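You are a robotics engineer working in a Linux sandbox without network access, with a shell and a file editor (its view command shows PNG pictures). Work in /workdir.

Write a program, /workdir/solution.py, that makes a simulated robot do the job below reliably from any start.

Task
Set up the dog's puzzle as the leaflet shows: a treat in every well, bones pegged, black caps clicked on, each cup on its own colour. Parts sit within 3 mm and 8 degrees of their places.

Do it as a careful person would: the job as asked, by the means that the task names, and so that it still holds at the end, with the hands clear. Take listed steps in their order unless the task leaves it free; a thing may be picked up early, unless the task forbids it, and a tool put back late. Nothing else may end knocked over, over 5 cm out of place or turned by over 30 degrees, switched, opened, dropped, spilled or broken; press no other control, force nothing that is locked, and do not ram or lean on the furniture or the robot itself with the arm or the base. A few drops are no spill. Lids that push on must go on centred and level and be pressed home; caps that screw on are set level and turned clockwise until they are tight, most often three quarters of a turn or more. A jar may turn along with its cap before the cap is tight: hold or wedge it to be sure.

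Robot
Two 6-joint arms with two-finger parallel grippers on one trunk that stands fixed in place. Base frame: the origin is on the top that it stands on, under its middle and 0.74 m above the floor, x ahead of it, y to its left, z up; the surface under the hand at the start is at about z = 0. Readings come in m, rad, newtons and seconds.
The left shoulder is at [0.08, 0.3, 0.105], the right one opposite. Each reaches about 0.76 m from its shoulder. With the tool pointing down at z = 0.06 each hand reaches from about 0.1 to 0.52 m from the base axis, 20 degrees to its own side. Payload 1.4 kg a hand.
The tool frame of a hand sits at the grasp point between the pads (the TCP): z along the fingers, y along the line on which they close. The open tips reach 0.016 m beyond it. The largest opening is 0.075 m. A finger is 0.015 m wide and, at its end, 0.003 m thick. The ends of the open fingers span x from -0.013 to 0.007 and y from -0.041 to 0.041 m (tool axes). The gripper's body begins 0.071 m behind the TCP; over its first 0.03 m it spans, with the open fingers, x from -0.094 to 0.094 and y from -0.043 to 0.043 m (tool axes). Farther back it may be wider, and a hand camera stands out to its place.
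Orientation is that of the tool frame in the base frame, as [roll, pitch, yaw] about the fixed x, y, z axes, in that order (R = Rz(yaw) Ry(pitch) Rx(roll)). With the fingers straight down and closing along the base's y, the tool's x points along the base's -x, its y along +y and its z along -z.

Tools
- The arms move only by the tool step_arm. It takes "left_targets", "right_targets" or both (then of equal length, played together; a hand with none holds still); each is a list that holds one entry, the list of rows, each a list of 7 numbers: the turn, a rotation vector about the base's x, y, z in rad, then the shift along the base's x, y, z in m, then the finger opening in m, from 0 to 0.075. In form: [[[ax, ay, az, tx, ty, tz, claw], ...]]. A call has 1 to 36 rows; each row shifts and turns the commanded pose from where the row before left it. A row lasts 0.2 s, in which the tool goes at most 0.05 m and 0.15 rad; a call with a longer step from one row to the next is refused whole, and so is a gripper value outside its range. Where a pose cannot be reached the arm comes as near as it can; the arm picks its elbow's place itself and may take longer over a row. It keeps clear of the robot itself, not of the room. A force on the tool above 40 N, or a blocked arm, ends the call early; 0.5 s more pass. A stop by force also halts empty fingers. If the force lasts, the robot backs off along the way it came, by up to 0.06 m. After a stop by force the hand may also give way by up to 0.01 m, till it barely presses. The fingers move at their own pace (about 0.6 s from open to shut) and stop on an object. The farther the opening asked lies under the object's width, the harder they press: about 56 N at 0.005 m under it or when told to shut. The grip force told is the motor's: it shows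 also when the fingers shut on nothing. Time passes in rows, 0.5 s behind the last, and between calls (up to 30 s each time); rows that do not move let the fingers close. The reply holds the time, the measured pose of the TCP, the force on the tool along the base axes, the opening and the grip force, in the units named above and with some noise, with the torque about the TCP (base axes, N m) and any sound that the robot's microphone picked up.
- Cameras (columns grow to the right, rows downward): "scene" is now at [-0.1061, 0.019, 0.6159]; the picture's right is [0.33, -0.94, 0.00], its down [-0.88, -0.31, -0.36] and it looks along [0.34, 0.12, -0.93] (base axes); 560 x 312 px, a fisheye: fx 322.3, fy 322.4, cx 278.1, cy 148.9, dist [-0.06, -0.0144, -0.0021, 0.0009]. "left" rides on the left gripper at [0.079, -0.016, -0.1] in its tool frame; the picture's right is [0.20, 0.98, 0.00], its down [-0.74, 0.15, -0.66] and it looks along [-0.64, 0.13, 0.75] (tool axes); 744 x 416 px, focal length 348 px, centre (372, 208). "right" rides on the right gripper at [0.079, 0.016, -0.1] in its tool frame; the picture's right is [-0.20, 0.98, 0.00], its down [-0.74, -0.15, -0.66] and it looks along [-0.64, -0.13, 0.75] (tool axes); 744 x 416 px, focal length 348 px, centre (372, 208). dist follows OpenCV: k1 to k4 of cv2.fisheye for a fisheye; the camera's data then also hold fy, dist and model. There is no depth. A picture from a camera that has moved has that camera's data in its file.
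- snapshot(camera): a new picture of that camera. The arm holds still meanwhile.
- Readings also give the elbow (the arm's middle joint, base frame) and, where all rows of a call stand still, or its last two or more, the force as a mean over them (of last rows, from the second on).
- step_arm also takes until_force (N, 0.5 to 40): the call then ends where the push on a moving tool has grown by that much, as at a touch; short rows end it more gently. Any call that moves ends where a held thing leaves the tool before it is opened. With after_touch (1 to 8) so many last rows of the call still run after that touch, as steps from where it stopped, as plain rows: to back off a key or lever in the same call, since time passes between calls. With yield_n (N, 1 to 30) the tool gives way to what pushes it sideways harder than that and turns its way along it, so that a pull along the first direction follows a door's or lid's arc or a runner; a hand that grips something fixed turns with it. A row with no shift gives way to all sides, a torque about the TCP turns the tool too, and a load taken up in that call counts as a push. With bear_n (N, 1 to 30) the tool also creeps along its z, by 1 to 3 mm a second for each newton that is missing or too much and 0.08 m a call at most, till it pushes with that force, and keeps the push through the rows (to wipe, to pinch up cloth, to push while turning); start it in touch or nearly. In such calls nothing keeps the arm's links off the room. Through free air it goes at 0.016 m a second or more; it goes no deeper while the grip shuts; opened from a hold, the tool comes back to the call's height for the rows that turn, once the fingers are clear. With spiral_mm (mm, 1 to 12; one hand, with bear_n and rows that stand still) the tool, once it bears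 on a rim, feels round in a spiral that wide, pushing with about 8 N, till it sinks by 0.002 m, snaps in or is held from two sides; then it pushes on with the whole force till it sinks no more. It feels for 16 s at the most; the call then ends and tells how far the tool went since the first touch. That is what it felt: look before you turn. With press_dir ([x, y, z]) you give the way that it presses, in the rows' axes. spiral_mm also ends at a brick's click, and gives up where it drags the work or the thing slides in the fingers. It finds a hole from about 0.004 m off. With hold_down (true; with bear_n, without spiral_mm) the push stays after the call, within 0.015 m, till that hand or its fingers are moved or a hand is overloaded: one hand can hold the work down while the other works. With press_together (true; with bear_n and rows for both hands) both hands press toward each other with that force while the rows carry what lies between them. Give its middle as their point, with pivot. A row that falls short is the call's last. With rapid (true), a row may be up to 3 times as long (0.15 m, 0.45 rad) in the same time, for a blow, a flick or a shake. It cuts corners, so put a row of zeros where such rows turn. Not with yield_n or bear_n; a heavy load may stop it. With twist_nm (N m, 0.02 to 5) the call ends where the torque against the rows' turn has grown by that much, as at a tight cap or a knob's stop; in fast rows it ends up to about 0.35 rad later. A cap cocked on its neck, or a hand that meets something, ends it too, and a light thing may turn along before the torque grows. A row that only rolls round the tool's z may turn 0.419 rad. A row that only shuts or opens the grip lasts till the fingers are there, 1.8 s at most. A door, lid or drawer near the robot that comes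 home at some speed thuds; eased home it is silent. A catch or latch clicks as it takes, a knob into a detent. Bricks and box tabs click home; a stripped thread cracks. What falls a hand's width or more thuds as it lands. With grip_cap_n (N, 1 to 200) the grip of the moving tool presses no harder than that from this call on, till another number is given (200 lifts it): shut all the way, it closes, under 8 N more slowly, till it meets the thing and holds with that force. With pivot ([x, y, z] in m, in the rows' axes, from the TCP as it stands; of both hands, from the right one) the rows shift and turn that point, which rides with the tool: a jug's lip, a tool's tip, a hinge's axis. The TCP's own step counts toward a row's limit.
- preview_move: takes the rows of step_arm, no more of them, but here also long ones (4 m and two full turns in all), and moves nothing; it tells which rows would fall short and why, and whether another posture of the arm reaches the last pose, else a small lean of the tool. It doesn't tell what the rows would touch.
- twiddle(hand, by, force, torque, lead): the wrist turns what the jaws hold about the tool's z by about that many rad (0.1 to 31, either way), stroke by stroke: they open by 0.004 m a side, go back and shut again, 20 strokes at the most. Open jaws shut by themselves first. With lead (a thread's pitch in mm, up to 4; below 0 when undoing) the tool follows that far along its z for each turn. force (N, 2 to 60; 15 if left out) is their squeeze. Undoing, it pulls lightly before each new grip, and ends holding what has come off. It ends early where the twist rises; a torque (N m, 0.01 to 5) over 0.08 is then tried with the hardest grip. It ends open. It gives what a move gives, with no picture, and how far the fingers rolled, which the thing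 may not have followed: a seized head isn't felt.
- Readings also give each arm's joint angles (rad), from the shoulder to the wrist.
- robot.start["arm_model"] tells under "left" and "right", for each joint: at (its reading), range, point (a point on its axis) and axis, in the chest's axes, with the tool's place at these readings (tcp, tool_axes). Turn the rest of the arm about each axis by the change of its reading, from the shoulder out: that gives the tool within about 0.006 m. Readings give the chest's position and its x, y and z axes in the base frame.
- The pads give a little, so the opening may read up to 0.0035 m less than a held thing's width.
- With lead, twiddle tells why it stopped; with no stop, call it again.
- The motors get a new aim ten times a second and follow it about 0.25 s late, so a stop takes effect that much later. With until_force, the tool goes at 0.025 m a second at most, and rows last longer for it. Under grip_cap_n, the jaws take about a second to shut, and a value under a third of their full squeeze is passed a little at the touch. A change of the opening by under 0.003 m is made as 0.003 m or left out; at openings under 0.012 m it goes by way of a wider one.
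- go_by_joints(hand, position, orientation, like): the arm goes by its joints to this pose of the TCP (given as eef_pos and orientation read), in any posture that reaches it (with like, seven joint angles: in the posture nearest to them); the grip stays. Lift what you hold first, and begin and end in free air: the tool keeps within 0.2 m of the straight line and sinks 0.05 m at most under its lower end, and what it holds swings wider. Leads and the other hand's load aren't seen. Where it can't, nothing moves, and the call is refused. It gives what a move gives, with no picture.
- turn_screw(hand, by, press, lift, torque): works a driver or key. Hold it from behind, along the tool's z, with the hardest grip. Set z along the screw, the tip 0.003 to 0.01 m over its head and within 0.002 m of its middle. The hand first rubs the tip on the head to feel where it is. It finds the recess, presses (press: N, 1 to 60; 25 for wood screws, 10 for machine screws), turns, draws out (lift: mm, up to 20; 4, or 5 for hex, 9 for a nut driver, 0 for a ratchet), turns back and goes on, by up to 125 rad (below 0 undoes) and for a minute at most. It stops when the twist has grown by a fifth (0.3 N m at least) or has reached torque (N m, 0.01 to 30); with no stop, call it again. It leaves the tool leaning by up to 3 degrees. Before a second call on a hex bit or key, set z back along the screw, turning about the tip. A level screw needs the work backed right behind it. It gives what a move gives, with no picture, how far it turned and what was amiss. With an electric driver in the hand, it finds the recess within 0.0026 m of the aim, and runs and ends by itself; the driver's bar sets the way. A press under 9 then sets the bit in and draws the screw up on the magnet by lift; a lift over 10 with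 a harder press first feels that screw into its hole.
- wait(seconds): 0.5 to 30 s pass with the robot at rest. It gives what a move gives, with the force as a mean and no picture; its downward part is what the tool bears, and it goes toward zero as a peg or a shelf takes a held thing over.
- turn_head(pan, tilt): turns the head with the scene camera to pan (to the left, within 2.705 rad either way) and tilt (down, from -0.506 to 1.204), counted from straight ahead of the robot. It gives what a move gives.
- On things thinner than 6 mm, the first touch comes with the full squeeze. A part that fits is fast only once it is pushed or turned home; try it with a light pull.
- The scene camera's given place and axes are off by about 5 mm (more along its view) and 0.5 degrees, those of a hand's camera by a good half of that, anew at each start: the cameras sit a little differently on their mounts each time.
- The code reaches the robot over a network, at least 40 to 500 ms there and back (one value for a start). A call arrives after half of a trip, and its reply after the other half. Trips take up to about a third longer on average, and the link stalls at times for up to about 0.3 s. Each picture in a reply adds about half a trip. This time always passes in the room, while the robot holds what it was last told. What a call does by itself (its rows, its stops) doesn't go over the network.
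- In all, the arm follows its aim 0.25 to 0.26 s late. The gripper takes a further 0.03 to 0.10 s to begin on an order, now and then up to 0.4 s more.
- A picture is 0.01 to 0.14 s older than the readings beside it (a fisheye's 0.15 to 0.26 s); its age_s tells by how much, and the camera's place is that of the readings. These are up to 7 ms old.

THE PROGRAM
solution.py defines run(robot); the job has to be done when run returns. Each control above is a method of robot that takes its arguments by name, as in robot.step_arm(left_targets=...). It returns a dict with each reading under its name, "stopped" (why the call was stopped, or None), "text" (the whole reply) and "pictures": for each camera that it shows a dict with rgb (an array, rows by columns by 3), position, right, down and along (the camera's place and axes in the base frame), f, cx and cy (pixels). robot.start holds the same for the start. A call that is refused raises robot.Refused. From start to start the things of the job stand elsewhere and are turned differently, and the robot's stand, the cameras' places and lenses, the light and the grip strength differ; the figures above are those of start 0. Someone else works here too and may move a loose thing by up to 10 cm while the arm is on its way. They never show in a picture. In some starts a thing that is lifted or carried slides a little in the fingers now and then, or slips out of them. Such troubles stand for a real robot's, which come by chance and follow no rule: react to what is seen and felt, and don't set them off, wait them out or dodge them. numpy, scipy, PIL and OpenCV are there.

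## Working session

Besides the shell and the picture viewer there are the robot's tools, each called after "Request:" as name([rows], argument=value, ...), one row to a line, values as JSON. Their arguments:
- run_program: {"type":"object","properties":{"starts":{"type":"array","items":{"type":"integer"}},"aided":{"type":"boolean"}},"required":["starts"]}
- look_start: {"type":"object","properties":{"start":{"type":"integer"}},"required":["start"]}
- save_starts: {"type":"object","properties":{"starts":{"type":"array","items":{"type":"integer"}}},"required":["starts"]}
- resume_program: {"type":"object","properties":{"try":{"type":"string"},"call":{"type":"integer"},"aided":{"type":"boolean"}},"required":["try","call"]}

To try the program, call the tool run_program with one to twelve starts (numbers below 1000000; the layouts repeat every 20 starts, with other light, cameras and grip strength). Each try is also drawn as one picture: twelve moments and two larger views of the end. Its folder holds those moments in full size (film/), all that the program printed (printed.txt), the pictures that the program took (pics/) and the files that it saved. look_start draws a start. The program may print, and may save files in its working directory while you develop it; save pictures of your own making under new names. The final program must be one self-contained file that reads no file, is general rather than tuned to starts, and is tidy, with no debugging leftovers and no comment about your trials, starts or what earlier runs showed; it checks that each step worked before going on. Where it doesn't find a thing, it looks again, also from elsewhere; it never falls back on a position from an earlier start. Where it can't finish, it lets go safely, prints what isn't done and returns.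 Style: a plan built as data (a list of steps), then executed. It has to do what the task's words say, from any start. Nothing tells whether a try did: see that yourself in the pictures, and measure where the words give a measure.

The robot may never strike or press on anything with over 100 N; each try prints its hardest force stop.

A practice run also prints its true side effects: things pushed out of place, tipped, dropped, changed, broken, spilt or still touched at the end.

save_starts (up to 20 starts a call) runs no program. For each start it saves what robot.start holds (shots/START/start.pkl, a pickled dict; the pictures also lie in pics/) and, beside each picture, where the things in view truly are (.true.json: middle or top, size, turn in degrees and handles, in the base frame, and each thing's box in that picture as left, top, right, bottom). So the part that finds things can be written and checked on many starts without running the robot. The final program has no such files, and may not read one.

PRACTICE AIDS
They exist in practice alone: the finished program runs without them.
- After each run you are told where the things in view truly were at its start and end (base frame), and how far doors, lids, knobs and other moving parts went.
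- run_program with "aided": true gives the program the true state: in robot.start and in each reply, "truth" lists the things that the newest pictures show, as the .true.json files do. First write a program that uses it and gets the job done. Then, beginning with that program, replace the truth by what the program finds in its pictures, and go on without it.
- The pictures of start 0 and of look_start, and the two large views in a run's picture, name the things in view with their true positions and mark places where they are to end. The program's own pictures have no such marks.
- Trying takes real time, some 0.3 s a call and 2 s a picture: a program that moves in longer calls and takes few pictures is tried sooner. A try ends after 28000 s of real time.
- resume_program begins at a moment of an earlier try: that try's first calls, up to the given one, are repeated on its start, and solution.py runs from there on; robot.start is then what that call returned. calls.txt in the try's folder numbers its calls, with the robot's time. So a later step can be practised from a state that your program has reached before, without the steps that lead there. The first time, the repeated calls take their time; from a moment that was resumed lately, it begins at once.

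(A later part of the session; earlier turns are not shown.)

```bash
cd /workdir; cat src/a_geometry.py src/c_arm.py
```

```text
"""Sets up the dog's puzzle in the leaflet's order: treats, bones, caps, pegs, cups.

The head camera tells roughly where things are. The hand cameras then fit each thing's outline,
and every look at the board also calibrates that arm. Lengths are in m, angles in rad, and a
pose is a pair (position, rotation matrix) in the base frame.
"""
from contextlib import suppress
from copy import copy
from dataclasses import dataclass
from functools import partial
from itertools import islice, permutations, product

import cv2
import numpy as np
from scipy.ndimage import binary_erosion, binary_fill_holes
from scipy.spatial.transform import Rotation

# ---------------------------------------------------------------------------------- geometry

MOST_TROUBLES = 8  #D
def log(*a): pass  #D
def keep(*a, **k): pass  #D
X, Y, Z = np.eye(3)
ORIGIN = np.zeros(3), np.eye(3)


def turn(vector):
    return Rotation.from_rotvec(vector).as_matrix()


def turn_of(matrix):
    return Rotation.from_matrix(matrix).as_rotvec()


def about_x(a):
    c, s = np.cos(a), np.sin(a)
    return np.array([[1, 0, 0], [0, c, -s], [0, s, c]])


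def about_y(a):
    c, s = np.cos(a), np.sin(a)
    return np.array([[c, 0, s], [0, 1, 0], [-s, 0, c]])


def about_z(a):
    c, s = np.cos(a), np.sin(a)
    return np.array([[c, -s, 0], [s, c, 0], [0, 0, 1]])


def norm(v):
    return np.linalg.norm(v, axis=-1)


def dot(a, b):
    return (a * b).sum(-1)


def unit(v):
    return v / (norm(v)[..., None] + 1e-12)


def wrap(a):
    return (a + np.pi) % (2 * np.pi) - np.pi


def heading(v):
    return np.arctan2(v[1], v[0])


def level(a):
    """Level unit vectors with the headings a."""
    return np.stack([np.cos(a), np.sin(a), np.zeros_like(a)], -1)


def angle_between(a, b):
    return np.arccos(np.clip(unit(a) @ unit(b), -1, 1))


def swing(a, b):
    """The least rotation that takes direction a to direction b."""
    axis = np.cross(a, b)
    return turn((unit(axis) if norm(axis) > 1e-9 else X) * angle_between(a, b))


def chain(a, b):
    return a[0] + a[1] @ b[0], a[1] @ b[1]


def inverse(a):
    return -a[1].T @ a[0], a[1].T


def carry(pose, points):
    return np.asarray(points) @ pose[1].T + pose[0]


def shifted(pose, by):
    return pose[0] + by, pose[1]


def nudged(pose, step):
    return pose[0] + step[:3], turn(step[3:]) @ pose[1]


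def difference(a, b):
    return np.concatenate([a[0] - b[0], turn_of(a[1] @ b[1].T)])


def axes_along(up):
    """The axes whose z points along up and whose y is level."""
    return about_z(heading(up)) @ about_y(angle_between(up, Z))


def tool_axes(yaw, lean=0.0):
    """Fingers down, the camera facing along yaw; a lean points the fingers the way it faces."""
    return about_z(yaw) @ about_y(np.pi - lean)


# -------------------------------------------------------------------------------- kinematics

SIDE = {"left": 1.0, "right": -1.0}
UPPER_ARM, FOREARM, ELBOW_BEND, WRIST = 0.264, np.hypot(0.245, 0.06), np.arctan2(0.06, 0.245), 0.074
WRIST_TO_TCP = np.array([0.044, 0.0, 0.1663])
JOINT_LOW = np.array([-2.583, -1.536, ELBOW_BEND + 0.15, -1.536, 0.035, -2.059])
JOINT_HIGH = np.array([3.019, 2.059, 3.054, 1.536, 3.107, 2.059])
FULL_GAP = 0.075
TIP = 0.0165
PAD = np.array([-0.002, 0.0, TIP - 0.005])


def arm_base(hand):
    return np.array([0.06, 0.3 * SIDE[hand], 0.105])


def links(hand, q):
    """The tool's pose, and a point on and the direction of each joint's axis."""
    s = SIDE[hand]
    base = arm_base(hand)
    r1 = about_z(-s * q[0])
    shoulder = base + 0.02 * r1[:, 0]
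    elbow = shoulder + UPPER_ARM * (r1 @ about_y(q[1]))[:, 2]
    r3 = r1 @ about_y(q[1] + q[2] - np.pi / 2)
    wrist = elbow + r3 @ [0.245, 0.0, 0.06]
    r4 = r3 @ about_y(q[3])
    palm = wrist + WRIST * r4[:, 0]
    axes = r4 @ about_z(s * (q[4] - np.pi / 2)) @ about_x(-s * q[5]) @ about_y(np.pi / 2)
    points = np.array([base, shoulder, elbow, wrist, palm, palm])
    directions = np.array([-s * Z, r1[:, 1], r1[:, 1], r1[:, 1], s * r4[:, 2], -s * axes[:, 2]])
    return (palm + axes @ WRIST_TO_TCP, axes), points, directions


def forward(hand, q):
    return links(hand, q)[0]


def solve_joints(hand, pose):
    """The joint angles for a tool pose (or an array of them), elbow up; NaN where the arm is too short."""
    s = SIDE[hand]
    x, y, z = np.moveaxis(pose[0] - pose[1] @ WRIST_TO_TCP - arm_base(hand), -1, 0)
    bearing = np.arctan2(y, x)
    (y_out, y_across, y_up), (z_out, z_across, z_up) = (
        (dot(axis, level(bearing)), dot(axis, level(bearing + np.pi / 2)), axis[..., 2])
        for axis in (pose[1][..., 1], pose[1][..., 2]))
    pitch, side = np.arctan2(-z_up, z_out), np.arcsin(np.clip(z_across, -1, 1))
    out, up = np.hypot(x, y) - 0.02 - WRIST * np.cos(pitch), z + WRIST * np.sin(pitch)
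    cosine = (out**2 + up**2 - UPPER_ARM**2 - FOREARM**2) / (2 * UPPER_ARM * FOREARM)
    fold = np.arccos(np.where(np.abs(cosine) < 1, cosine, np.nan))
    q2 = np.arctan2(out, up) - np.arctan2(FOREARM * np.sin(fold), UPPER_ARM + FOREARM * cosine)
    q3 = fold + ELBOW_BEND
    roll = np.arctan2(y_out * np.sin(pitch) + y_up * np.cos(pitch),
                      y_across * np.cos(side) + (y_up * np.sin(pitch) - y_out * np.cos(pitch)) * np.sin(side))
    return np.stack([-s * bearing, q2, q3, pitch - q2 - q3 + np.pi / 2, np.pi / 2 + s * side, -s * roll], -1)


def joint_margins(q):
    return np.nan_to_num(np.minimum(q - JOINT_LOW, JOINT_HIGH - q), nan=-1.0)


def jacobian(hand, q, point=np.zeros(3)):
    """Shift of a point of the tool and turn of the tool, per joint."""
    pose, points, directions = links(hand, q)
    return np.vstack([np.cross(directions, carry(pose, point) - points).T, directions.T])


def gravity_torques(hand, q):
    pose, points, directions = links(hand, q)
    masses = [((points[1] + points[2]) / 2, 1.2, 2), ((points[2] + points[3]) / 2, 1.0, 3),
              (points[4], 0.7, 4), (points[4] + pose[1] @ [0.01, 0.0, 0.07], 0.6, 6)]
    torques = np.zeros(6)
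    for centre, kg, n in masses:
        lever = centre - points[:n]
        torques[:n] += 9.81 * kg * (lever[:, 0] * directions[:n, 1] - lever[:, 1] * directions[:n, 0])
    return torques


# ----------------------------------------------------------------------------------- the arms

class Trouble(Exception):
    """A step went wrong in a way that another look and another try may mend."""


class NoWay(Trouble):
    """An arm can't get somewhere; it hasn't moved."""


class Calibration:
    """Where an arm's tool truly is, from its readings.

    The unknowns are the joints' zero errors, their sag under gravity, the hand camera's mount,
    and how far the board lies from where it is taken to be.
    """
    ZERO, SAG, MOUNT, STAND = slice(0, 6), slice(6, 12), slice(12, 18), slice(18, 21)
    USUAL = np.concatenate([np.zeros(6), [0, 0.0012, 0.003, 0.008, 0.012, 0], np.zeros(9)])
    PRIOR = spread(*[0.03] * 6, 1e-5, 0.001, 0.003, 0.008, 0.015, 0.005, *[0.003] * 3, *[0.005] * 3, 0.008, 0.008, 0.0008)
    SCATTER = np.diag([0.0004] * 3 + [0.0015] * 3) ** 2

    def __init__(self, hand):
        self.hand = hand
        self.values = self.USUAL.copy()
        self.information = self.PRIOR
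        self.sightings = []
        self.mount_seen = []

    @property
    def mount(self):
        return nudged(CAMERA_MOUNT[self.hand], self.values[self.MOUNT])

    def joint_errors(self, q):
        return self.values[self.ZERO] + self.values[self.SAG] * gravity_torques(self.hand, q)

    def tool(self, q):
        return shifted(forward(self.hand, q + self.joint_errors(q)), self.values[self.STAND])

    def joints(self, pose):
        """The readings at which the tool truly has this pose."""
        q = solve_joints(self.hand, shifted(pose, -self.values[self.STAND]))
        return q - self.joint_errors(q - self.values[self.ZERO])

    def slopes(self, q):
        """How the camera's pose changes with each unknown."""
        by_joint = jacobian(self.hand, q, self.mount[0])
        return np.hstack([by_joint, by_joint * gravity_torques(self.hand, q), np.kron(np.eye(2), self.tool(q)[1]), np.eye(6, 3)])

    def update(self):
        for _ in range(3):
            lhs, rhs = self.PRIOR.copy(), self.PRIOR @ (self.USUAL - self.values)
            for mount, doubt in self.mount_seen:
                weight = np.linalg.inv(doubt)
                lhs[self.MOUNT, self.MOUNT] += weight
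                rhs[self.MOUNT] += weight @ difference(mount, self.mount)
            for q, camera, doubt in self.sightings:
                miss = difference(camera, chain(self.tool(q), self.mount))
                rows, weight = self.slopes(q), np.linalg.inv(doubt + self.SCATTER)
                weight /= (1 + miss @ weight @ miss / 40) ** (len(self.sightings) > 5)
                lhs += rows.T @ weight @ rows
                rhs += rows.T @ weight @ miss
            self.values = self.values + np.linalg.solve(lhs, rhs)
            self.information = lhs


class Arm:
    """Moves one arm to true poses. Friction leaves each joint behind its aim, so the aim leads."""
    LIMIT_MARGIN = 0.04

    def __init__(self, robot, hand):
        self.robot, self.hand = robot, hand
        self.calibration = Calibration(hand)
        self.lead = np.array([[-0.009, -0.022, -0.019, -0.014, -0.012, -0.011],
                              [0.009, 0.017, 0.013, 0.012, 0.013, 0.011]])
        self.opening = FULL_GAP
        self.held = None
        self.heard = ""
        self.adrift = False     # whether a push or a stop has left the aim unknown
        self.refused = []       # postures that it couldn't get to
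        self.read(robot.start)
        self.aim = self.q.copy()

    def read(self, reply):
        axes = Rotation.from_euler("xyz", reply[f"{self.hand}_orientation"]).as_matrix()
        q = solve_joints(self.hand, (np.array(reply[f"{self.hand}_eef_pos"]), axes))
        self.q = np.delete(reply[f"{self.hand}_joint angles"], 2) if np.isnan(q).any() else q
        self.gap = reply[f"{self.hand}_finger_gap"]
        self.force = np.array(reply[f"{self.hand}_force"])  #D
        self.heard += str(reply.get("heard", ""))
        self.reply = reply

    @property
    def pose(self):
        return self.calibration.tool(self.q)

    def joints(self, pose, spare=0.0):
        """The readings for a true pose, or None where it is out of reach."""
        q = self.calibration.joints(pose)
        return q if joint_margins(q).min() > self.LIMIT_MARGIN + spare else None

    def play(self, rows, **options):
        """Plays rows of a shift and a turn each."""
        for first in range(0, len(rows), 36):
            call = [[float(v) for v in (*row[3:], *row[:3], self.opening)] for row in rows[first:first + 36]]
            self.read(self.robot.step_arm(**{f"{self.hand}_targets": [call]}, **options))
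            if self.reply["stopped"] or "out of reach" in self.reply["text"]:
                self.adrift = True
                self.refused += [self.q] * ("out of reach" in self.reply["text"])
                raise Trouble(f"the {self.hand} arm stopped: {self.reply['stopped'] or 'out of reach'}")

    def send(self, aims):
        """Plays joint aims, one a row."""
        poses = [forward(self.hand, q) for q in [self.aim, *aims]]
        rows = []
        for a, b in zip(poses, poses[1:]):
            step = difference(b, a)
            pieces = int(np.ceil(max(norm(step[:3]) / 0.048, norm(step[3:]) / 0.145, 1e-9)))
            rows += [step / pieces] * pieces
        self.play(rows)
        self.aim = np.array(aims[-1])

    def follow(self, path):
        """Goes through joint readings, one a row, and leaves each aim where friction holds the joint best."""
        start, aim, at, aims = self.q, self.aim, self.q, []
        sense, travel = np.zeros(6), np.zeros(6)
        needed = np.ptp([start, *path], axis=0) > 0.0015
        for q in path:
            moves = needed & (np.abs(q - at) > 0.0008)
            new_sense = np.where(moves, np.sign(q - at), sense)
            travel = np.where(new_sense == sense, travel, 0) + moves * np.abs(q - at)
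            sense = new_sense
            lead = np.where(sense > 0, self.lead[1], self.lead[0])
            if not aims:
                aims.append(np.where(moves, at + 0.7 * lead, aim))
            aim = np.where(moves, q + lead, aim)
            at = np.where(moves, q, at)
            aims.append(aim)
        self.send(aims + [aim] * 4 + [at + self.lead.mean(0)])
        for j in np.flatnonzero(travel > 0.0008):
            side = int(sense[j] > 0)
            lead = np.clip((aim[j] - self.q[j]) * sense[j], 0.002, 0.045) * sense[j]
            self.lead[side, j] += 0.6 * (lead - self.lead[side, j])

    def sweep(self, stops):
        """Goes by its joints through the stops, easing in and out."""
        stops = np.array([self.q, *stops])
        lengths = [max(norm(difference(forward(self.hand, a), forward(self.hand, b))[:3]) / 0.035,
                       np.abs(a - b).max() / 0.11, 1e-3) for a, b in zip(stops, stops[1:])]
        marks = np.concatenate([[0], np.cumsum(lengths)])
        count = int(np.ceil(marks[-1])) + 2
        pace = np.minimum(np.minimum(np.arange(count) + 0.7, np.arange(count)[::-1] + 0.4), 2)
        at = np.cumsum(pace) / pace.sum() * marks[-1]
        self.follow(np.stack([np.interp(at, marks, stops[:, j]) for j in range(6)], 1))

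    def slide(self, pose, pace=0.008):
        """Goes in a straight line to a true pose, at pace metres a row."""
        start = self.pose
        step = difference(pose, start)
        count = int(np.ceil(max(norm(step[:3]) / pace, norm(step[3:]) / 0.08, 1e-9)))
        path = [self.calibration.joints(nudged(start, step * part)) for part in np.arange(1, count + 1) / count]
        if joint_margins(np.array(path)).min() < 0.02:
            raise Trouble(f"a pose is out of the {self.hand} arm's reach")
        self.follow(path)

    def settle(self, pose, point=PAD, within=0.0005):
        """Slides to a true pose, and trims the joints that best bring a point of the tool home."""
        weights = np.array([1, 1, 0.6, 0.07, 0.07, 0.05])
        if norm(difference(pose, self.pose) * weights) > 0.002:
            self.slide(pose)
        for _ in range(3):
            miss = difference(chain(pose, (point, np.eye(3))), chain(self.pose, (point, np.eye(3)))) * weights
            log('   settle', miss[:3] / weights[:3] * 1000, np.degrees(miss[3:] / weights[3:]))  #D
            slopes, options = jacobian(self.hand, self.q, point) * weights[:, None], []
            for chosen in np.array(list(product((0, 1), repeat=6))):
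                change = np.linalg.lstsq(slopes * chosen, miss, rcond=1e-3)[0]
                scatter = norm(slopes.T) * chosen * (0.0016 + 0.1 * np.abs(change))
                options.append((norm(np.append(miss - slopes @ change, scatter)), change))
            left, change = min(options, key=lambda option: option[0])
            if norm(miss) < within or left > 0.9 * norm(miss):
                return
            self.follow([self.q + change])

    def as_read(self, shift):
        """A true shift of the tool, as the readings would tell it."""
        slopes = jacobian(self.hand, self.q + self.calibration.joint_errors(self.q))
        return jacobian(self.hand, self.q) @ np.linalg.solve(slopes, np.append(shift, np.zeros(3)))

    def bear(self, force, rows, sideways=np.zeros(3), **options):
        """Lets the tool creep straight down till it pushes with the force."""
        self.adrift = True
        try:
            self.play([self.as_read(sideways) / rows] * rows, bear_n=force, press_dir=self.as_read(-Z)[:3].tolist(), **options)
        except Trouble as trouble:
            log('   bear:', trouble)  #D
            if "spiral_mm" not in options:
                raise
        log('   bear', force, options, self.force, self.reply['text'].split('head pan, tilt')[1].split('\n', 1)[1:])  #D

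    def rise(self, height):
        """Goes straight up. If the aim is unknown, it is then set afresh."""
        if not self.adrift:
            return self.slide(shifted(self.pose, Z * height))
        goal = self.pose[0][2] + height
        with suppress(Trouble):
            for _ in range(3):
                left = goal - self.pose[0][2]
                if left > 0.006:
                    rows = int(left / 0.008) + 2
                    self.play([self.as_read(Z * (left + 0.006)) / rows] * rows)
        self.aim = self.q + self.lead.mean(0)
        position, axes = forward(self.hand, self.aim)
        self.read(self.robot.go_by_joints(hand=self.hand, position=position.tolist(),
                                          orientation=Rotation.from_matrix(axes).as_euler("xyz").tolist(),
                                          like=list(self.reply[f"{self.hand}_joint angles"])))
        self.adrift = False
        log('   resync', 'short %.1f' % ((goal - self.pose[0][2]) * 1000), self.lead.ravel() * 1000)  #D

    def set_fingers(self, opening, rows=3, **options):
        self.opening = float(np.clip(opening, 0, FULL_GAP))
        self.play([np.zeros(6)] * rows, **options)

    def look(self):
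        picture = self.robot.snapshot(camera=self.hand)["pictures"][self.hand]
        view = View(picture, chain(self.pose, self.calibration.mount))
        hide_fingers(view, self.pose, self.gap)
        return view

    def fit_mount(self, view):
        """Learns the camera's mount from where the empty fingers show in a view."""
        own = copy(view)
        own.pose, own.hidden = self.calibration.mount, np.zeros_like(view.hidden)
        fit = fit_outline([own], finger_outline(self.gap), ORIGIN, spread(*[0.004] * 3, *[0.005] * 3), (12, 8, 5, 3, 2))
        if fit.score > 0.35:
            self.calibration.mount_seen.append(camera_seen(own, fit, ORIGIN))
            self.calibration.update()
        return fit
```

```bash
cd /workdir; cat src/f_moves.py src/e_room.py
```

```text
# --------------------------------------------------------------------------- grasps and routes

FINGER_PLAY = 0.012
RISE = 0.04     # how far the hand lifts a part before it travels
HOVER = 0.012   # how far above the board's fittings a part arrives


class Grasps:
    """The ways to grip a kind: tool poses in the part's frame, by grasp and by spin round its axis."""

    def __init__(self, kind):
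        options = []
        for pitch in np.radians(range(-170, 181, 10) if kind.round else range(-20, 41, 10)):
            axes = tool_axes(0, pitch)
            drop = max(axes[2] @ (PAD - corner) for corner in (PAD_TIP_NEAR, PAD_TIP_FAR))
            height, width = (kind.floor + drop, kind.width) if abs(pitch) < 1.7 else kind.waist
            options.append((Z * height - axes @ PAD, axes, width, 0.4 * min(abs(pitch - 0.15), 1.0) ** 2))
        for side, (short, cost) in product((1, -1) if kind in (TREAT, CAP) else (), ((0.0, 0.2), (0.007, 0.6))):
            axes = about_x(side * np.pi / 2)
            options.append((-axes @ (PAD + Z * short), axes, 2 * kind.half, cost))
        points, axes, widths, costs = map(np.array, zip(*options))
        spins = np.array([about_z(a) for a in np.arange(24) * np.pi / 12])
        self.points, self.axes = np.einsum("sij,gj->gsi", spins, points), spins @ axes[:, None]
        self.widths, self.costs = widths, costs
        if not kind.round:
            self.points, self.axes = self.points.reshape(-1, 1, 3), self.axes.reshape(-1, 1, 3, 3)
            self.widths, self.costs = widths.repeat(24), costs.repeat(24)


GRASPS = {kind: Grasps(kind) for kind in KIT}


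def backed_off(tool, distance):
    """The tool pose moved away from a part, halfway between straight up and back along the fingers."""
    return shifted(tool, unit(Z - tool[1][:, 2]) * distance)


def tightness(spare, least, enough):
    """Grows from 0 toward 1 as the room to spare shrinks, and is inf below the least."""
    return np.where(spare < least, np.inf, np.maximum(1 - spare / enough, 0) ** 2)


def crowding(arm, room, tool, gap, rise):
    """How tight the room is for the open hand at a pose and on its way there."""
    points, cost = hand_points(gap), 0.0
    is_finger = points[:, 2] > -0.03
    for pose in (tool, shifted(tool, Z * 0.005), backed_off(tool, RISE / 2), backed_off(tool, RISE), shifted(tool, Z * rise)):
        q = arm.joints(pose)
        if q is None:
            return np.inf
        spare = room_to_spare(room, arm, q, points)
        cost = max(cost, tightness(spare[is_finger].min(), 0.0015, 0.0015 if pose is tool else 0.008) * 4
                   + tightness(spare[~is_finger].min(), SHADOW_ROOM, 0.022) * 2.5
                   + tightness(room_to_itself(arm.hand, q, gap), 0.008, 0.025) * 4)
        if cost == np.inf:
            break
    return cost


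class Station:
    """A pose at which a part is to be taken or let go, and what each grasp costs there.

    A cost is only a lower bound until tool() has checked the room for that grasp.
    """
    SOFT_MARGINS = np.array([0.3, 0.3, 0.5, 0.25, 0.3, 0.35])

    def __init__(self, kind, pose, room, floor=0.0, rest=None, step=None):
        self.grasps, self.pose, self.room, self.floor, self.rest, self.step = GRASPS[kind], pose, room, floor, rest, step
        self.rise = step.entry - step.fall + HOVER if step else RISE
        self.tables, self.tools = {}, {}

    def table(self, arm):
        """By grasp and spin, the arm's strain and its sum with the nearness of the floor; by grasp, the cost."""
        if arm not in self.tables:
            points, axes = carry(self.pose, self.grasps.points), self.pose[1] @ self.grasps.axes
            lean, most = np.arccos(np.clip(-axes[..., 2, 2], -1, 1)), self.step.lean if self.step else 1.1
            strains, upright = np.full(lean.shape, np.inf), lean < most
            points, axes, lean = points[upright], axes[upright], lean[upright]
            strains[upright] = 0.5 * lean**2 + (lean / most) ** 4 + 6 * axes[:, 2, 1] ** 2 + self.strain(arm, points, axes)
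            bounds = strains.copy()
            bounds[upright] += tightness(points[:, 2] + (axes[:, 2] @ BODY_POINTS.T).min(1) - self.floor, SHADOW_ROOM, 0.022) * 2.5
            self.tables[arm] = strains, bounds, bounds.min(1)
        return self.tables[arm]

    def strain(self, arm, points, axes):
        """How awkward tool poses are for an arm, at the part and above it. It likes to stay as it is."""
        values, cost = arm.calibration.values, 0.0
        for up in (0, self.rise):
            q = solve_joints(arm.hand, (points + Z * up - values[Calibration.STAND], axes)) - values[Calibration.ZERO]
            cost += tightness(joint_margins(q), 0.09, self.SOFT_MARGINS).sum(1) + 0.04 * np.nan_to_num(q[:, 5]) ** 2
            cost += 3 * sum(np.abs(q - refused).max(1) < 0.25 for refused in arm.refused)
        if norm(arm.pose[0] - self.pose[0]) < 0.08:
            cost -= 0.4 * (np.einsum("nij,ij", axes, arm.pose[1]) > 1 + 2 * np.cos(0.3))
        return cost

    def costs(self, arm):
        return self.table(arm)[2]

    def tool(self, arm, grasp):
        """The tool pose of a grasp at its best spin."""
        if (arm, grasp) not in self.tools:
            (strains, bounds, costs), best = self.table(arm), (np.inf, None)
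            for spin in np.argsort(bounds[grasp]):
                if bounds[grasp, spin] >= best[0]:
                    break
                tool = chain(self.pose, (self.grasps.points[grasp, spin], self.grasps.axes[grasp, spin]))
                cost = strains[grasp, spin] + crowding(arm, self.room, tool, self.grasps.widths[grasp] + FINGER_PLAY, self.rise)
                best = min(best, (max(cost, bounds[grasp, spin]), tool), key=lambda option: option[0])
            costs[grasp], self.tools[arm, grasp] = best
        return self.tools[arm, grasp]


@dataclass
class Move:
    """Taking a part at one station and letting it go at another."""
    arm: Arm
    grasp: int
    source: Station
    goal: Station

    @property
    def take(self):
        return self.source.tool(self.arm, self.grasp)

    @property
    def leave(self):
        return self.goal.tool(self.arm, self.grasp)

    @property
    def width(self):
        return self.source.grasps.widths[self.grasp]

    @property
    def cost(self):
        if self.take is None or self.leave is None:
            return np.inf
        return (self.source.costs(self.arm) + self.source.grasps.costs + self.goal.costs(self.arm))[self.grasp]


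def likeliest_way(arms, sources, goal, stopovers):
    """The moves to the goal that are cheapest as far as is known: their cost, their tolls, and the moves.

    A stopover is a station to let go at, the station at which the part then rests, and a toll.
    """
    def costs(stations):
        return np.array([[station.costs(arm) for arm in arms] for station in stations])

    leaves, takes, tolls = zip((goal, goal, 0.0), *stopovers)
    leaving, taking = costs(leaves), costs(takes) + goal.grasps.costs
    to_go = leaving[0]
    for _ in range(3):
        after = np.append(0.0, (tolls + (taking + to_go).min((1, 2)))[1:])
        to_go = (leaving + after[:, None, None]).min(0)
    least, toll, moves = (costs(sources) + goal.grasps.costs + to_go).min(), 0.0, []
    while least < np.inf and not (moves and moves[-1].goal is goal):
        totals = costs(sources) + goal.grasps.costs + to_go
        source, arm, grasp = np.unravel_index(totals.argmin(), totals.shape)
        stop = (leaving[:, arm, grasp] + after).argmin()
        moves.append(Move(arms[arm], grasp, sources[source], leaves[stop]))
        sources, toll = [takes[stop]], toll + tolls[stop]
    return least, toll, moves


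def best_way(arms, sources, goal, stopovers=()):
    """The cost and the moves of a cheap way to the goal for which there is room."""
    best = np.inf, []
    for tried in range(600):
        least, cost, moves = likeliest_way(arms, sources, goal, stopovers)
        if least >= best[0] - 0.005 * tried:
            break
        for move in moves:
            cost += move.cost if cost < best[0] else np.inf
        best = min(best, (cost, moves), key=lambda way: way[0])
    log('  way %.2f after %d' % (best[0], tried), [(m.arm.hand[0], int(m.grasp), np.int32(m.goal.pose[0][:2] * 1000).tolist()) for m in best[1]])  #D
    return best


def viewpoints(arm, target, least):
    """Postures in which the hand camera sees a point beyond the fingers, from no nearer than least.

    Gives the joints, the camera's places, and how poor each view is.
    """
    grid = np.meshgrid(np.arange(-0.9, 0.95, 0.15), np.arange(0.13, 0.52, 0.04), (0.1, 0.135, 0.17, 0.22, 0.28),
                       np.arange(-1.8, 1.85, 0.3), np.arange(-0.45, 0.95, 0.15))
    aside, radius, height, yaw, lean = (values.ravel() for values in grid)
    base, values, mount = arm_base(arm.hand), arm.calibration.values, arm.calibration.mount
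    bearing = heading(target - base) + aside
    positions = base * [1, 1, 0] + level(bearing) * radius[:, None] + Z * height[:, None]
    axes = Rotation.from_euler("ZY", np.stack([bearing + yaw, np.pi - lean], 1)).as_matrix()
    eyes = positions + axes @ mount[0]
    local = np.einsum("nij,ni->nj", axes, target - eyes) @ mount[1]
    off_centre = norm((local[:, :2] / np.maximum(local[:, 2:], 0.01) - [0, -0.24]) * [1, 3.5])
    q = solve_joints(arm.hand, (positions - values[Calibration.STAND], axes)) - values[Calibration.ZERO]
    good = (off_centre < 0.6) & (norm(local) > least) & (joint_margins(q).min(1) > 0.15) & (q[:, 0] < 1.9)
    return q[good], eyes[good], (norm(local) + 0.08 * off_centre + 0.02 * np.abs(q[:, 5]))[good]


def is_roomy(arm, q, room):
    return min(room_to_spare(room, arm, q, hand_points(FULL_GAP)).min(), room_to_itself(arm.hand, q, FULL_GAP)) > 0.035


def tucked(arm, bearing, radius=0.27, height=0.2, lean=0.33):
    """The joints with the hand drawn in and up; the bearing counts outward from straight ahead."""
    yaw = bearing * SIDE[arm.hand]
    return arm.joints((arm_base(arm.hand) * [1, 1, 0] + level(yaw) * radius + Z * height, tool_axes(yaw, lean)))


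def ways_out(arm, q):
    """Chains of stops that lead up and away from a posture."""
    position, axes = arm.calibration.tool(q)
    across = level(heading(position - arm_base(arm.hand)) - np.pi / 2)
    raised = (arm.joints((position + Z * 0.05, turn(across * lean) @ axes), 0.05) for lean in np.arange(0, 0.7, 0.1))
    raised = [stop for stop in raised if stop is not None][:1]
    bearing = max(-q[0], -1.2)
    tucks = [tucked(arm, bearing), tucked(arm, bearing, 0.35, 0.23, 0.7)]
    ways = [[], raised] + [[stop, np.append(0.9, stop[1:])] for stop in raised if stop[0] > 1.2]
    return ways + [way + [tuck] for tuck in tucks if tuck is not None for way in ways]


def route(arm, goal, room):
    """The stops of a short way to the goal's joints that keeps the hand and what it holds well clear."""
    def spare(q):
        return min(room_to_spare(room, arm, q, points).min(), room_to_itself(arm.hand, q, gap) - 0.004)

    def leg(a, b):
        key = a.tobytes() + b.tobytes()
        if key not in legs:
            length = np.abs(a - b) @ [0.3, 0.3, 0.3, 0.2, 0.15, 0.08]
            spares = np.array([spare(q) for q in np.linspace(a, b, int(length / 0.02) + 3)[1:]])
            legs[key] = length + 0.03 + 0.5 * tightness(spares, least, 0.03).sum()
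        return legs[key]

    def cost(stops):
        return sum(map(leg, [arm.q] + stops, stops))

    gap = max(arm.gap, arm.opening)
    points = hand_points(gap)
    if arm.held:
        corners = arm.held.kind.shape.corners
        points = np.vstack([points, carry(arm.held.pose, corners[::len(corners) // 60])])
    legs, least = {}, min(0.008, spare(arm.q) - 0.002, spare(goal) - 0.002)
    best = [goal]
    if cost(best) > 0.25:
        best = min((out + back[::-1] + [goal] for out in ways_out(arm, arm.q) for back in ways_out(arm, goal)), key=cost)
    if cost(best) == np.inf:
        arm.refused.append(goal)
        raise NoWay(f"the {arm.hand} arm has no free way")
    return best
# ------------------------------------------------------------------------------- keeping clear

def strewn(corners, spacing):
    """Points along a chain of corners."""
    corners = np.array(corners, float)
    return np.vstack([np.linspace(a, b, int(norm(b - a) / spacing) + 2) for a, b in zip(corners, corners[1:])])


SHADOW_ROOM = 0.004     # the least room that is reckoned round a thing which may not be there
FAR_TIP, FAR_KINK = BACK_TIP * [0, 1, 1] - X * 0.0079, BACK_KINK * [0, 1, 1] - X * 0.029
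FINGER_POINTS = np.vstack([strewn(edge, 0.008) for edge in (
    [PAD_ROOT_NEAR, PAD_TIP_NEAR, PAD_TIP_FAR, PAD_ROOT_FAR],
    [BACK_HEEL, BACK_ROOT, BACK_KINK, BACK_TIP, FAR_TIP, FAR_KINK, BACK_ROOT - X * 0.058, BACK_HEEL - X * 0.065],
    [(BACK_TIP + FAR_TIP) / 2, (BACK_KINK + FAR_KINK) / 2, BACK_ROOT - X * 0.03])])
BODY_POINTS = np.array([*product(np.linspace(-0.094, 0.01, 6), np.linspace(-0.06, 0.06, 6), [-0.071]),
                        *product((-0.096, -0.044, 0.012), (-0.06, 0.0, 0.06), [-0.1]),
                        *product((0.062, 0.096), (-0.032, 0.0, 0.032), (-0.087, -0.122)),
                        *product((-0.09, 0.03), (-0.04, 0.04), (-0.16, -0.2))])


def hand_points(gap):
    return np.vstack([on_finger(FINGER_POINTS, 1, gap), on_finger(FINGER_POINTS, -1, gap), BODY_POINTS])


def to_segment(points, a, b):
    along = np.clip((points - a) @ (b - a) / ((b - a) @ (b - a)), 0, 1)
    return norm(points - a - along[..., None] * (b - a))


def outside(*excesses):
    """Distance to a solid from how far a point lies beyond each of its bounds; below 0 inside."""
    return np.sqrt(sum(np.maximum(e, 0) ** 2 for e in excesses)) + np.minimum(np.maximum.reduce(excesses), 0)


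@dataclass
class Room:
    """What stands in the way: columns (as of a part), boxes (pose, half sizes) and rods (a, b, radius)."""
    columns: np.ndarray
    boxes: list
    rods: list

    def distances(self, points, floor=0.0, reach=0.04):
        """How far each point is from the nearest thing; columns beyond the reach may be left out."""
        nearest = points[:, 2] - floor
        for pose, half in self.boxes:
            nearest = np.minimum(nearest, outside(*(np.abs(carry(inverse(pose), points)) - half).T))
        for a, b, radius in self.rods:
            nearest = np.minimum(nearest, to_segment(points, a, b) - radius)
        radii = reach + self.columns[:, 2:3]
        near = self.columns[((self.columns[:, :2] + radii > points[:, :2].min(0))
                             & (self.columns[:, :2] - radii < points[:, :2].max(0))).all(1)]
        low = points[:, 2] < near[:, 3].max(initial=-1) + reach
        if low.any():
            x, y, z = points[low].T[:, :, None]
            gaps = outside(np.hypot(x - near[:, 0], y - near[:, 1]) - near[:, 2], z - near[:, 3])
            gaps = np.where(near[:, 4], gaps, np.maximum(gaps, SHADOW_ROOM))
            nearest[low] = np.minimum(nearest[low], gaps.min(1))
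        return nearest


TRUNK = Room(np.array([[0, 0, 0.048, 0.048, True]] + [[*arm_base(hand)[:2], 0.03, 0.1, True] for hand in SIDE]),
             [((arm_base(hand) * [1, 1, 0], np.eye(3)), np.array([0.033, 0.102, 0.054])) for hand in SIDE],
             [(np.array([0.016, 0.0, 0.05]), np.array([-0.192, 0.0, 0.5]), 0.024)]
             + [(arm_base(hand) + Z * 0.02, arm_base(hand) + Z * 0.03, 0.04) for hand in SIDE])
SHELL_POINTS = {hand: np.array([*product(np.linspace(-0.091, 0, 7), np.linspace(-0.061, 0.061, 5), (-0.06, -0.1)),
                                *product((0.074, 0.091), np.array([-0.03, -0.018, -0.007]) * side, (-0.105, -0.133)),
                                *product((-0.088, -0.035), (-0.04, 0.04), (-0.13, -0.16, -0.2))]) for hand, side in SIDE.items()}


def room_to_spare(room, arm, q, points):
    """The distances from points of the tool to the room and the trunk."""
    points = carry(arm.calibration.tool(q), points)
    return np.minimum(room.distances(points), TRUNK.distances(points, floor=-1))


def room_to_itself(hand, q, gap):
    """How far the hand is from where the robot, which goes by its readings, keeps it clear of itself."""
    pose, (base, shoulder, elbow, *_), axes = links(hand, q)
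    points = carry(pose, np.vstack([on_finger(FINGER_POINTS, 1, gap), on_finger(FINGER_POINTS, -1, gap), SHELL_POINTS[hand]]))
    inner = 0.019 * np.cross(axes[1], unit(elbow - shoulder))
    return min(TRUNK.distances(points, floor=-1).min() - 0.006,
               to_segment(points, shoulder + inner, elbow + inner).min() - 0.034,
               norm(points - (0.35 * base + 0.65 * shoulder + Z * 0.0245)).min() - 0.048)
```

```bash
cd /workdir; sed -n 1,330p src/g_job.py
```

```text
# ------------------------------------------------------------------------------------ the plan

@dataclass(eq=False)
class Step:
    """One part and its seat, which is given in the board's frame."""
    name: str
    kind: Kind
    seat: np.ndarray
    entry: float            # how far above its seat the part meets the board or what is on it
    lean: float             # how far the hand may lean as it puts the part in
    push: float = 0.0       # N to bring it home
    fall: float = 0.0       # how far it sinks by itself when it is let go
    sunk: float = 0.0       # how much of its height is then out of sight
    bone: "Step" = None     # the bone that it goes on or through
    snapped: bool = False
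    done: bool = False


def make_plan(ring_colours):
    """The leaflet's steps, in its order."""
    wells = sorted([(well, 0.0) for well in BONE_WELLS] + [(ring, COLLAR_HEIGHT) for ring in RINGS], key=lambda w: (-w[0][0], w[0][1]))
    treats = [Step(f"treat {i}", TREAT, well - Z * 0.012, entry=0.021 + rim, lean=1.15, fall=0.018 + rim)
              for i, (well, rim) in enumerate(wells, 1)]
    bones = [Step(f"bone {i}", BONE, post + Z * 0.012, entry=POST_HEIGHT, lean=0.55, push=4.0) for i, post in enumerate(POSTS, 1)]
    caps = [Step(f"cap {i}", CAP, post + Z * 0.034, entry=0.011, lean=0.45, push=20.0, bone=bone)
            for i, (post, bone) in enumerate(zip(POSTS, bones), 1)]
    pegs = [Step(f"peg {i}", PEG, hole + Z * 0.0075, entry=0.0185, lean=0.8, push=4.0, sunk=0.018, bone=bone)
            for i, (hole, bone) in enumerate(zip(PEG_HOLES, bones), 1)]
    cups = [Step(f"{colour} cup", CUPS[colour], RINGS[ring_colours.index(colour)] + Z * 0.021, entry=COLLAR_HEIGHT,
                 lean=0.55, push=3.0, sunk=0.005) for colour in CUP_COLOURS]
    return treats + bones + caps + pegs + cups


# ------------------------------------------------------------------------------------- the job

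class Job:
    PARKED = np.array([-2.4, 0.35, 0.95, 1.35, np.pi / 2, 0.0])     # joints: behind the head camera's view
    ACROSS = np.array([0.45, 0.03, 1.45, 1.34, np.pi / 2, 0.0])     # joints: off what a parked arm hides
    SURE = 0.4                      # the score of a fit that can be trusted
    ATTEMPTS = 10

    def __init__(self, robot):
        self.robot = robot
        self.arms = [Arm(robot, hand) for hand in SIDE]
        self.board = self.outline = self.table = self.head = None
        self.plan, self.loose, self.calibrated = [], [], []
        self.refuted = []           # spots where a close look found nothing
        self.in_vain = []           # the camera's place and the point, of looks that found nothing
        self.stuck = []             # parts that the hands couldn't get at
        self.move = None            # the move for which a part was last taken
        self.stale = True           # whether things may have moved since the last survey

    # What is where

    def seat(self, step, board=None):
        return chain(board or self.board, (step.seat, np.eye(3)))

    def seated(self):
        return [Part(step.kind, self.seat(step), doubt=0.0) for step in self.plan if step.done]

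    def room(self, *without):
        fixtures = [(post, POST_RADIUS, POST_HEIGHT) for post in POSTS] + [(ring, COLLAR_RADIUS, COLLAR_HEIGHT) for ring in RINGS]
        columns = [[*carry(self.board, foot)[:2], radius, BOARD_TOP + height, True] for foot, radius, height in fixtures]
        others = [part for part in self.loose if part.score > 0.3 and not any(overlap(part, other) for other in without)]
        for part in self.seated() + others:
            columns += part.columns()
        return Room(np.array(columns + self.table.columns), self.table.boxes + [board_box(self.board)], [])

    def likely(self, kind):
        return [part for part in self.loose if part.kind is kind and part.score > self.SURE]

    def head_view(self, posture):
        for arm in sorted(self.arms, key=lambda arm: -arm.q[0]):
            self.park(arm, posture)
        self.robot.wait(seconds=0.5)
        view = View(self.robot.snapshot(camera="scene")["pictures"]["scene"], self.head)
        for arm in self.arms:
            hide_arm(view, arm.hand, arm.q)
        return view

    def survey(self, thorough=False):
        """Finds the board and the loose parts with the head camera; parts that it may have missed are kept."""
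        if self.table is None:
            self.robot.turn_head(pan=0.0, tilt=1.05)
        views = [self.head_view(posture) for posture in (self.ACROSS, self.PARKED)[not thorough:]][::-1]
        if self.table is None:
            self.learn_table(views)
            views = [view.seen_from(self.head) for view in views]
        else:
            self.find_board_again(views[0])
        spots = [part for view in views for part in self.spot(view, KIT)]
        spots += [Part(part.kind, part.pose, min(part.score, 0.45), max(part.doubt, 0.005)) for part in self.loose
                  if part.doubt < 0.006 or not any(view.shows(view.project(part.pose[0]), 12) for view in views)]
        self.loose, self.stale = [], False
        for part in sorted(spots, key=lambda part: -part.score):
            if not any(overlap(part, other) for other in self.loose if other.kind is part.kind):
                self.loose.append(part)
        keep('survey', views[0], self.loose, self)  #D

    def learn_table(self, views):
        found = find_board(views[0])
        if found is None:
            raise Trouble("the board is not in view")
        self.outline = board_outline(found[1])
        fit = fit_board(views[0], self.outline, found[0], spread(0.02, 0.02, 0.006, 0.009, 0.009, 0.1), 10, (-0.04, 0, 0.04))
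        self.board = level_pose(fit.pose, BOARD_TOP)
        self.head = camera_seen(views[0], fit, self.board)[0]
        self.table = Table([view.seen_from(self.head) for view in views], self.board)
        self.plan = make_plan(found[1])
        log('board', self.board[0] * 1000, np.degrees(heading(self.board[1][:, 0])), fit.score)  #D

    def find_board_again(self, view):
        """Follows the board if it has been shifted."""
        view, prior = self.without_parts(view), spread(0.05, 0.05, 0.0005, 0.003, 0.003, 0.2)
        here = fit_board(view, self.outline, self.board, prior, 4)
        if here.score < self.SURE:
            there = fit_board(view, self.outline, self.board, prior, 64, np.arange(-0.4, 0.41, 0.05))
            here = max(here, there, key=lambda fit: fit.score)
        d = difference(here.pose, self.board); log(' board again %.2f' % here.score, d[:3] * 1000, np.degrees(d[3:]))  #D
        if here.score > self.SURE and norm(carry(here.pose, POSTS + RINGS) - carry(self.board, POSTS + RINGS)).max() > 0.003:
            self.board = level_pose(here.pose, BOARD_TOP)

    def spot(self, view, kinds):
        """The parts that a view may show; a spot where a close look found nothing counts for less."""
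        parts = spot_parts(view, kinds, self.table, self.board, self.seated(), untouched=self.move is None)
        for part in parts:
            part.score *= 0.5 ** sum(overlap(part, other) and part.kind is other.kind for other in self.refuted)
        return parts

    def search(self, kinds):
        """Looks over the table with the hand cameras, first at doubtful spots, till no part of these kinds is missing."""
        def missing():
            return [kind for kind in kinds if len(self.likely(kind)) < sum(step.kind is kind and not step.done for step in self.plan)]

        def doubtful(parts):
            known = self.seated() + [part for part in self.loose if part.score > 0.5 or part.doubt < 0.006] + tried
            return sorted((part for part in parts if part.kind in missing() and part.score > 0.2
                           and not any(overlap(part, other) for other in known + self.likely(part.kind))),
                          key=lambda part: -part.score)

        tried, grid = [], MAP[::20, ::20][(self.table.top & ~self.table.trunk & ~self.table.clutter)[::20, ::20]]
        grid = grid[(np.minimum(*(norm(grid - arm_base(hand)) for hand in SIDE)) < 0.58) & (grid[:, 0] > 0)]
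        targets = np.vstack([part.pose[0] for part in doubtful(self.loose)[:2]] + sorted(grid, key=lambda point: norm(point - self.board[0])))
        while len(targets) and missing():
            target, targets = targets[0], targets[1:]
            with suppress(NoWay):
                view = self.face(target, 0.22).look()
                spots = [part for part in self.spot(view, missing()) + self.loose if in_sight(view, part.pose[0])]
                keep('survey', view, spots, self)  #D
                for _ in range(5):
                    for spot in doubtful(spots)[:1]:
                        tried.append(spot)
                        part = measure(view, spot, 0.015, self.table, self.board)
                        log('  search', spot.kind.name, '%.2f %.2f' % (spot.score, part.score), part.pose[0] * 1000)  #D
                        if part.score > self.SURE and not any(overlap(part, other) for other in self.likely(part.kind)):
                            part.doubt = 0.005
                            self.loose = [other for other in self.loose if not overlap(part, other)] + [part]
                targets = targets[~in_sight(view, targets)]

    # Getting about

    def travel(self, arm, goal):
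        """Takes an arm by a free way to a pose or to joint angles."""
        q = arm.joints(goal) if isinstance(goal, tuple) else goal
        if q is None:
            raise NoWay(f"a pose is out of the {arm.hand} arm's reach")
        arm.sweep(route(arm, q, self.room()))

    def park(self, arm, posture=PARKED):
        if np.abs(posture - arm.q).max() < 0.06:
            return
        if self.table is None:
            arm.sweep([tucked(arm, -arm.q[0]), posture])
        else:
            self.travel(arm, posture)

    def use(self, arm):
        """Gets the other arm out of the way, and this one calibrated."""
        for other in self.arms:
            if other is not arm:
                self.park(other)
        if arm not in self.calibrated:
            self.calibrate(arm)
            self.calibrated.append(arm)

    def face(self, target, least=0.17):
        """Takes a hand camera to where it sees a point well, and from where it hasn't looked in vain. Gives that arm."""
        room, options = self.room(), []
        for arm in self.arms:
            q, eyes, costs = viewpoints(arm, target, least)
            sight = target + unit(eyes - target)[:, None] * np.linspace(0.035, 0.11, 8)[:, None]
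            if len(q):
                costs += 0.1 * (room.distances(sight.reshape(-1, 3)).reshape(len(q), -1).min(1) < 0.006)
            for eye, point in self.in_vain:
                costs += 0.1 * (norm(eyes - eye) < 0.08) * (norm(target - point) < 0.03)
            options += zip(costs + 0.2 * norm(target - arm_base(arm.hand)), [arm] * len(q), q)
        options.sort(key=lambda option: option[0])
        for arm, q in islice(((arm, q) for _, arm, q in options if is_roomy(arm, q, room)), 5):
            self.use(arm)
            arm.opening = FULL_GAP
            with suppress(NoWay):
                self.travel(arm, q)
                return arm
        raise NoWay("no hand camera gets near enough")

    def calibrate(self, arm):
        """Looks at the board from the postures that tell most about the arm."""
        calibration, room = arm.calibration, self.room()
        postures, _, costs = viewpoints(arm, self.board[0], 0.22)
        best = np.argsort(costs)[:(costs < 0.52).sum()]
        options = [(postures[i], costs[i]) for i in best[::1 + len(best) // 150] if is_roomy(arm, postures[i], room)]

        def gain(option):
            slopes, noise = calibration.slopes(option[0]), calibration.SCATTER * (1 + (option[1] / 0.34) ** 4)
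            return np.linalg.slogdet(noise + slopes @ np.linalg.solve(calibration.information, slopes.T))[1] \
                - np.linalg.slogdet(noise)[1]

        for attempt in range(14):
            seen = len(calibration.sightings)
            if seen == 7 or not options:
                break
            option = max(options, key=gain if seen else lambda option: -option[1])
            options = [other for other in options if np.abs(other[0] - option[0]).max() > 0.2]
            arm.opening = (FULL_GAP, 0.03)[attempt % 2]
            try:
                self.travel(arm, option[0])
            except NoWay:
                continue
            view = arm.look()
            arm.fit_mount(view)
            view.pose = chain(arm.pose, calibration.mount)
            fit = fit_board(self.without_parts(view), self.outline, self.board, spread(*[0.03] * 3, *[0.1] * 3),
                            72 if seen < 2 else 30, np.arange(-0.09, 0.1, 0.03))
            if fit.score > 0.35:
                calibration.sightings.append((arm.q, *camera_seen(view, fit, self.board)))
                calibration.update()
            log(' calib', arm.hand, '%.2f' % fit.score, difference(fit.pose, self.board)[:3] * 1000)  #D
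        if len(calibration.sightings) < 4:
            raise Trouble(f"the {arm.hand} camera doesn't make out the board")

    def without_parts(self, view, but=None):
        """The view with the seated parts masked; for a look at one of them, only those that stand higher."""
        view = view.seen_from(view.pose)
        for step in self.plan:
            if step.done and step is not but and step.kind not in (TREAT, BONE if but else None):
                view.hide(carry(self.seat(step), step.kind.shape.corners), margin=3)
        return view

    # Choosing a move

    def stations(self, part, room):
        flips = (0, np.pi) if part.kind.reversible and part.tilt > 1 else (0,)
        return [Station(part.kind, (part.pose[0], part.pose[1] @ about_x(flip)), room) for flip in flips]

    def goal(self, step, room):
        """The station where the step's part is let go."""
        return Station(step.kind, shifted(self.seat(step), Z * step.fall), room, step=step)

    def free_spots(self, part, room):
        """Flat places, well apart, with the most room for a part and the hand round it."""
        radius = norm(part.kind.shape.corners[:, :2]).max()
        spots = MAP[::10, ::10][(~grown(~self.table.top | self.table.clutter, 51))[::10, ::10]]
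        spots = spots[within(self.table.mat, spots, -radius - 0.02) | ~within(self.table.mat, spots, radius + 0.025)]
        spots[:, 2] = MAT_TOP * within(self.table.mat, spots)
        things = Room(room.columns, room.boxes[1:], [])
        spare = np.minimum(*(r.distances(spots + Z * 0.005, floor=-1, reach=0.1) for r in (things, TRUNK))) - radius
        reach = np.minimum(*(norm((spots - arm_base(hand))[:, :2]) for hand in SIDE))
        merit = np.minimum(spare, 0.06) - 0.3 * np.abs(reach - 0.31) - 0.1 * norm(spots - self.board[0]) + spots[:, 2]
        chosen = []
        for i in np.argsort(-merit):
            if spare[i] > 0.022 and spots[i, 0] > 0.08 and all(norm(spots[i] - other) > 0.055 for other in chosen):
                chosen.append(spots[i])
        return chosen[:16]

    def stopovers(self, part, room):
        """Where the part may be left and taken anew. A squat part that is let go at a slant settles flat."""
        kind, yaws = part.kind, np.arange(8) * np.pi / 4
        if not kind.round:
            ways = [(axes, [axes]) for axes in attitudes(kind, False)]
        elif kind is PEG:
            ways = [(axes, [axes]) for axes in [np.eye(3)] + [lying(kind, yaw) for yaw in yaws]]
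        else:
            ways = [(np.eye(3), [np.eye(3)] + [about_z(yaw) @ about_y(0.42) for yaw in yaws])]
            ways += [(lying(kind, yaw), [lying(kind, yaw) @ about_y(slant) for slant in (0, -0.35, 0.35)]) for yaw in yaws]
        for spot, (axes, slanted) in product(self.free_spots(part, room), ways):
            rest = Part(kind, resting(kind, spot, axes))
            takes = self.stations(rest, room)
            for i, slant in enumerate(slanted):
                leave = Station(kind, resting(kind, spot, slant), room, spot[2], rest.pose)
                toll = 1.5 + norm(spot - part.pose[0]) + 0.3 * (spot[2] == 0) + 0.3 * (i > 0) + 0.3 * rest.tilt + 2 * (kind is PEG)
                yield from ((leave, take, toll) for take in takes)

    def choose_move(self, part, step, *ignored):
        """The move that seats the part, or else one that leaves it better placed, or None."""
        room = self.room(part, *ignored)
        sources, goal = self.stations(part, room), self.goal(step, room)
        cost, moves = best_way(self.arms, sources, goal)
        if cost > 3.0:
            cost, moves = min((cost, moves), best_way(self.arms, sources, goal, list(self.stopovers(part, room))),
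                              key=lambda way: way[0])
        return moves[0] if moves else None

    def move_aside(self, part, hindered):
        """A move that takes a part out of another's way, or None."""
        room = self.room(part)
        sources = self.stations(part, room)
        goals = [(likeliest_way(self.arms, sources, leave, ())[0] + toll, leave) for leave, _, toll in self.stopovers(part, room)
                 if norm(leave.pose[0] - hindered.pose[0]) > 0.2]
        for _, goal in sorted(goals, key=lambda option: option[0])[:12]:
            for move in best_way(self.arms, sources, goal)[1]:
                return move
        return None

    def choose_part(self, step):
        """The handiest of the likeliest loose parts of the step's kind. Looks again, and from elsewhere, if there is none."""
        def cost(part):
            strain = likeliest_way(self.arms, self.stations(part, room), goal, ())[0]
            return min(strain, 5) + 12 * max(0.75 - part.score, 0) + 6 * sum(overlap(part, other) for other in self.stuck)

        if not self.likely(step.kind):
            self.survey(thorough=True)
        if not self.likely(step.kind):
            self.search([step.kind])
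        if not self.likely(step.kind):
            raise Trouble(f"no {step.kind.name} is to be seen")
        room = self.room()
        goal = self.goal(step, room)
        return min(self.likely(step.kind), key=cost)
```

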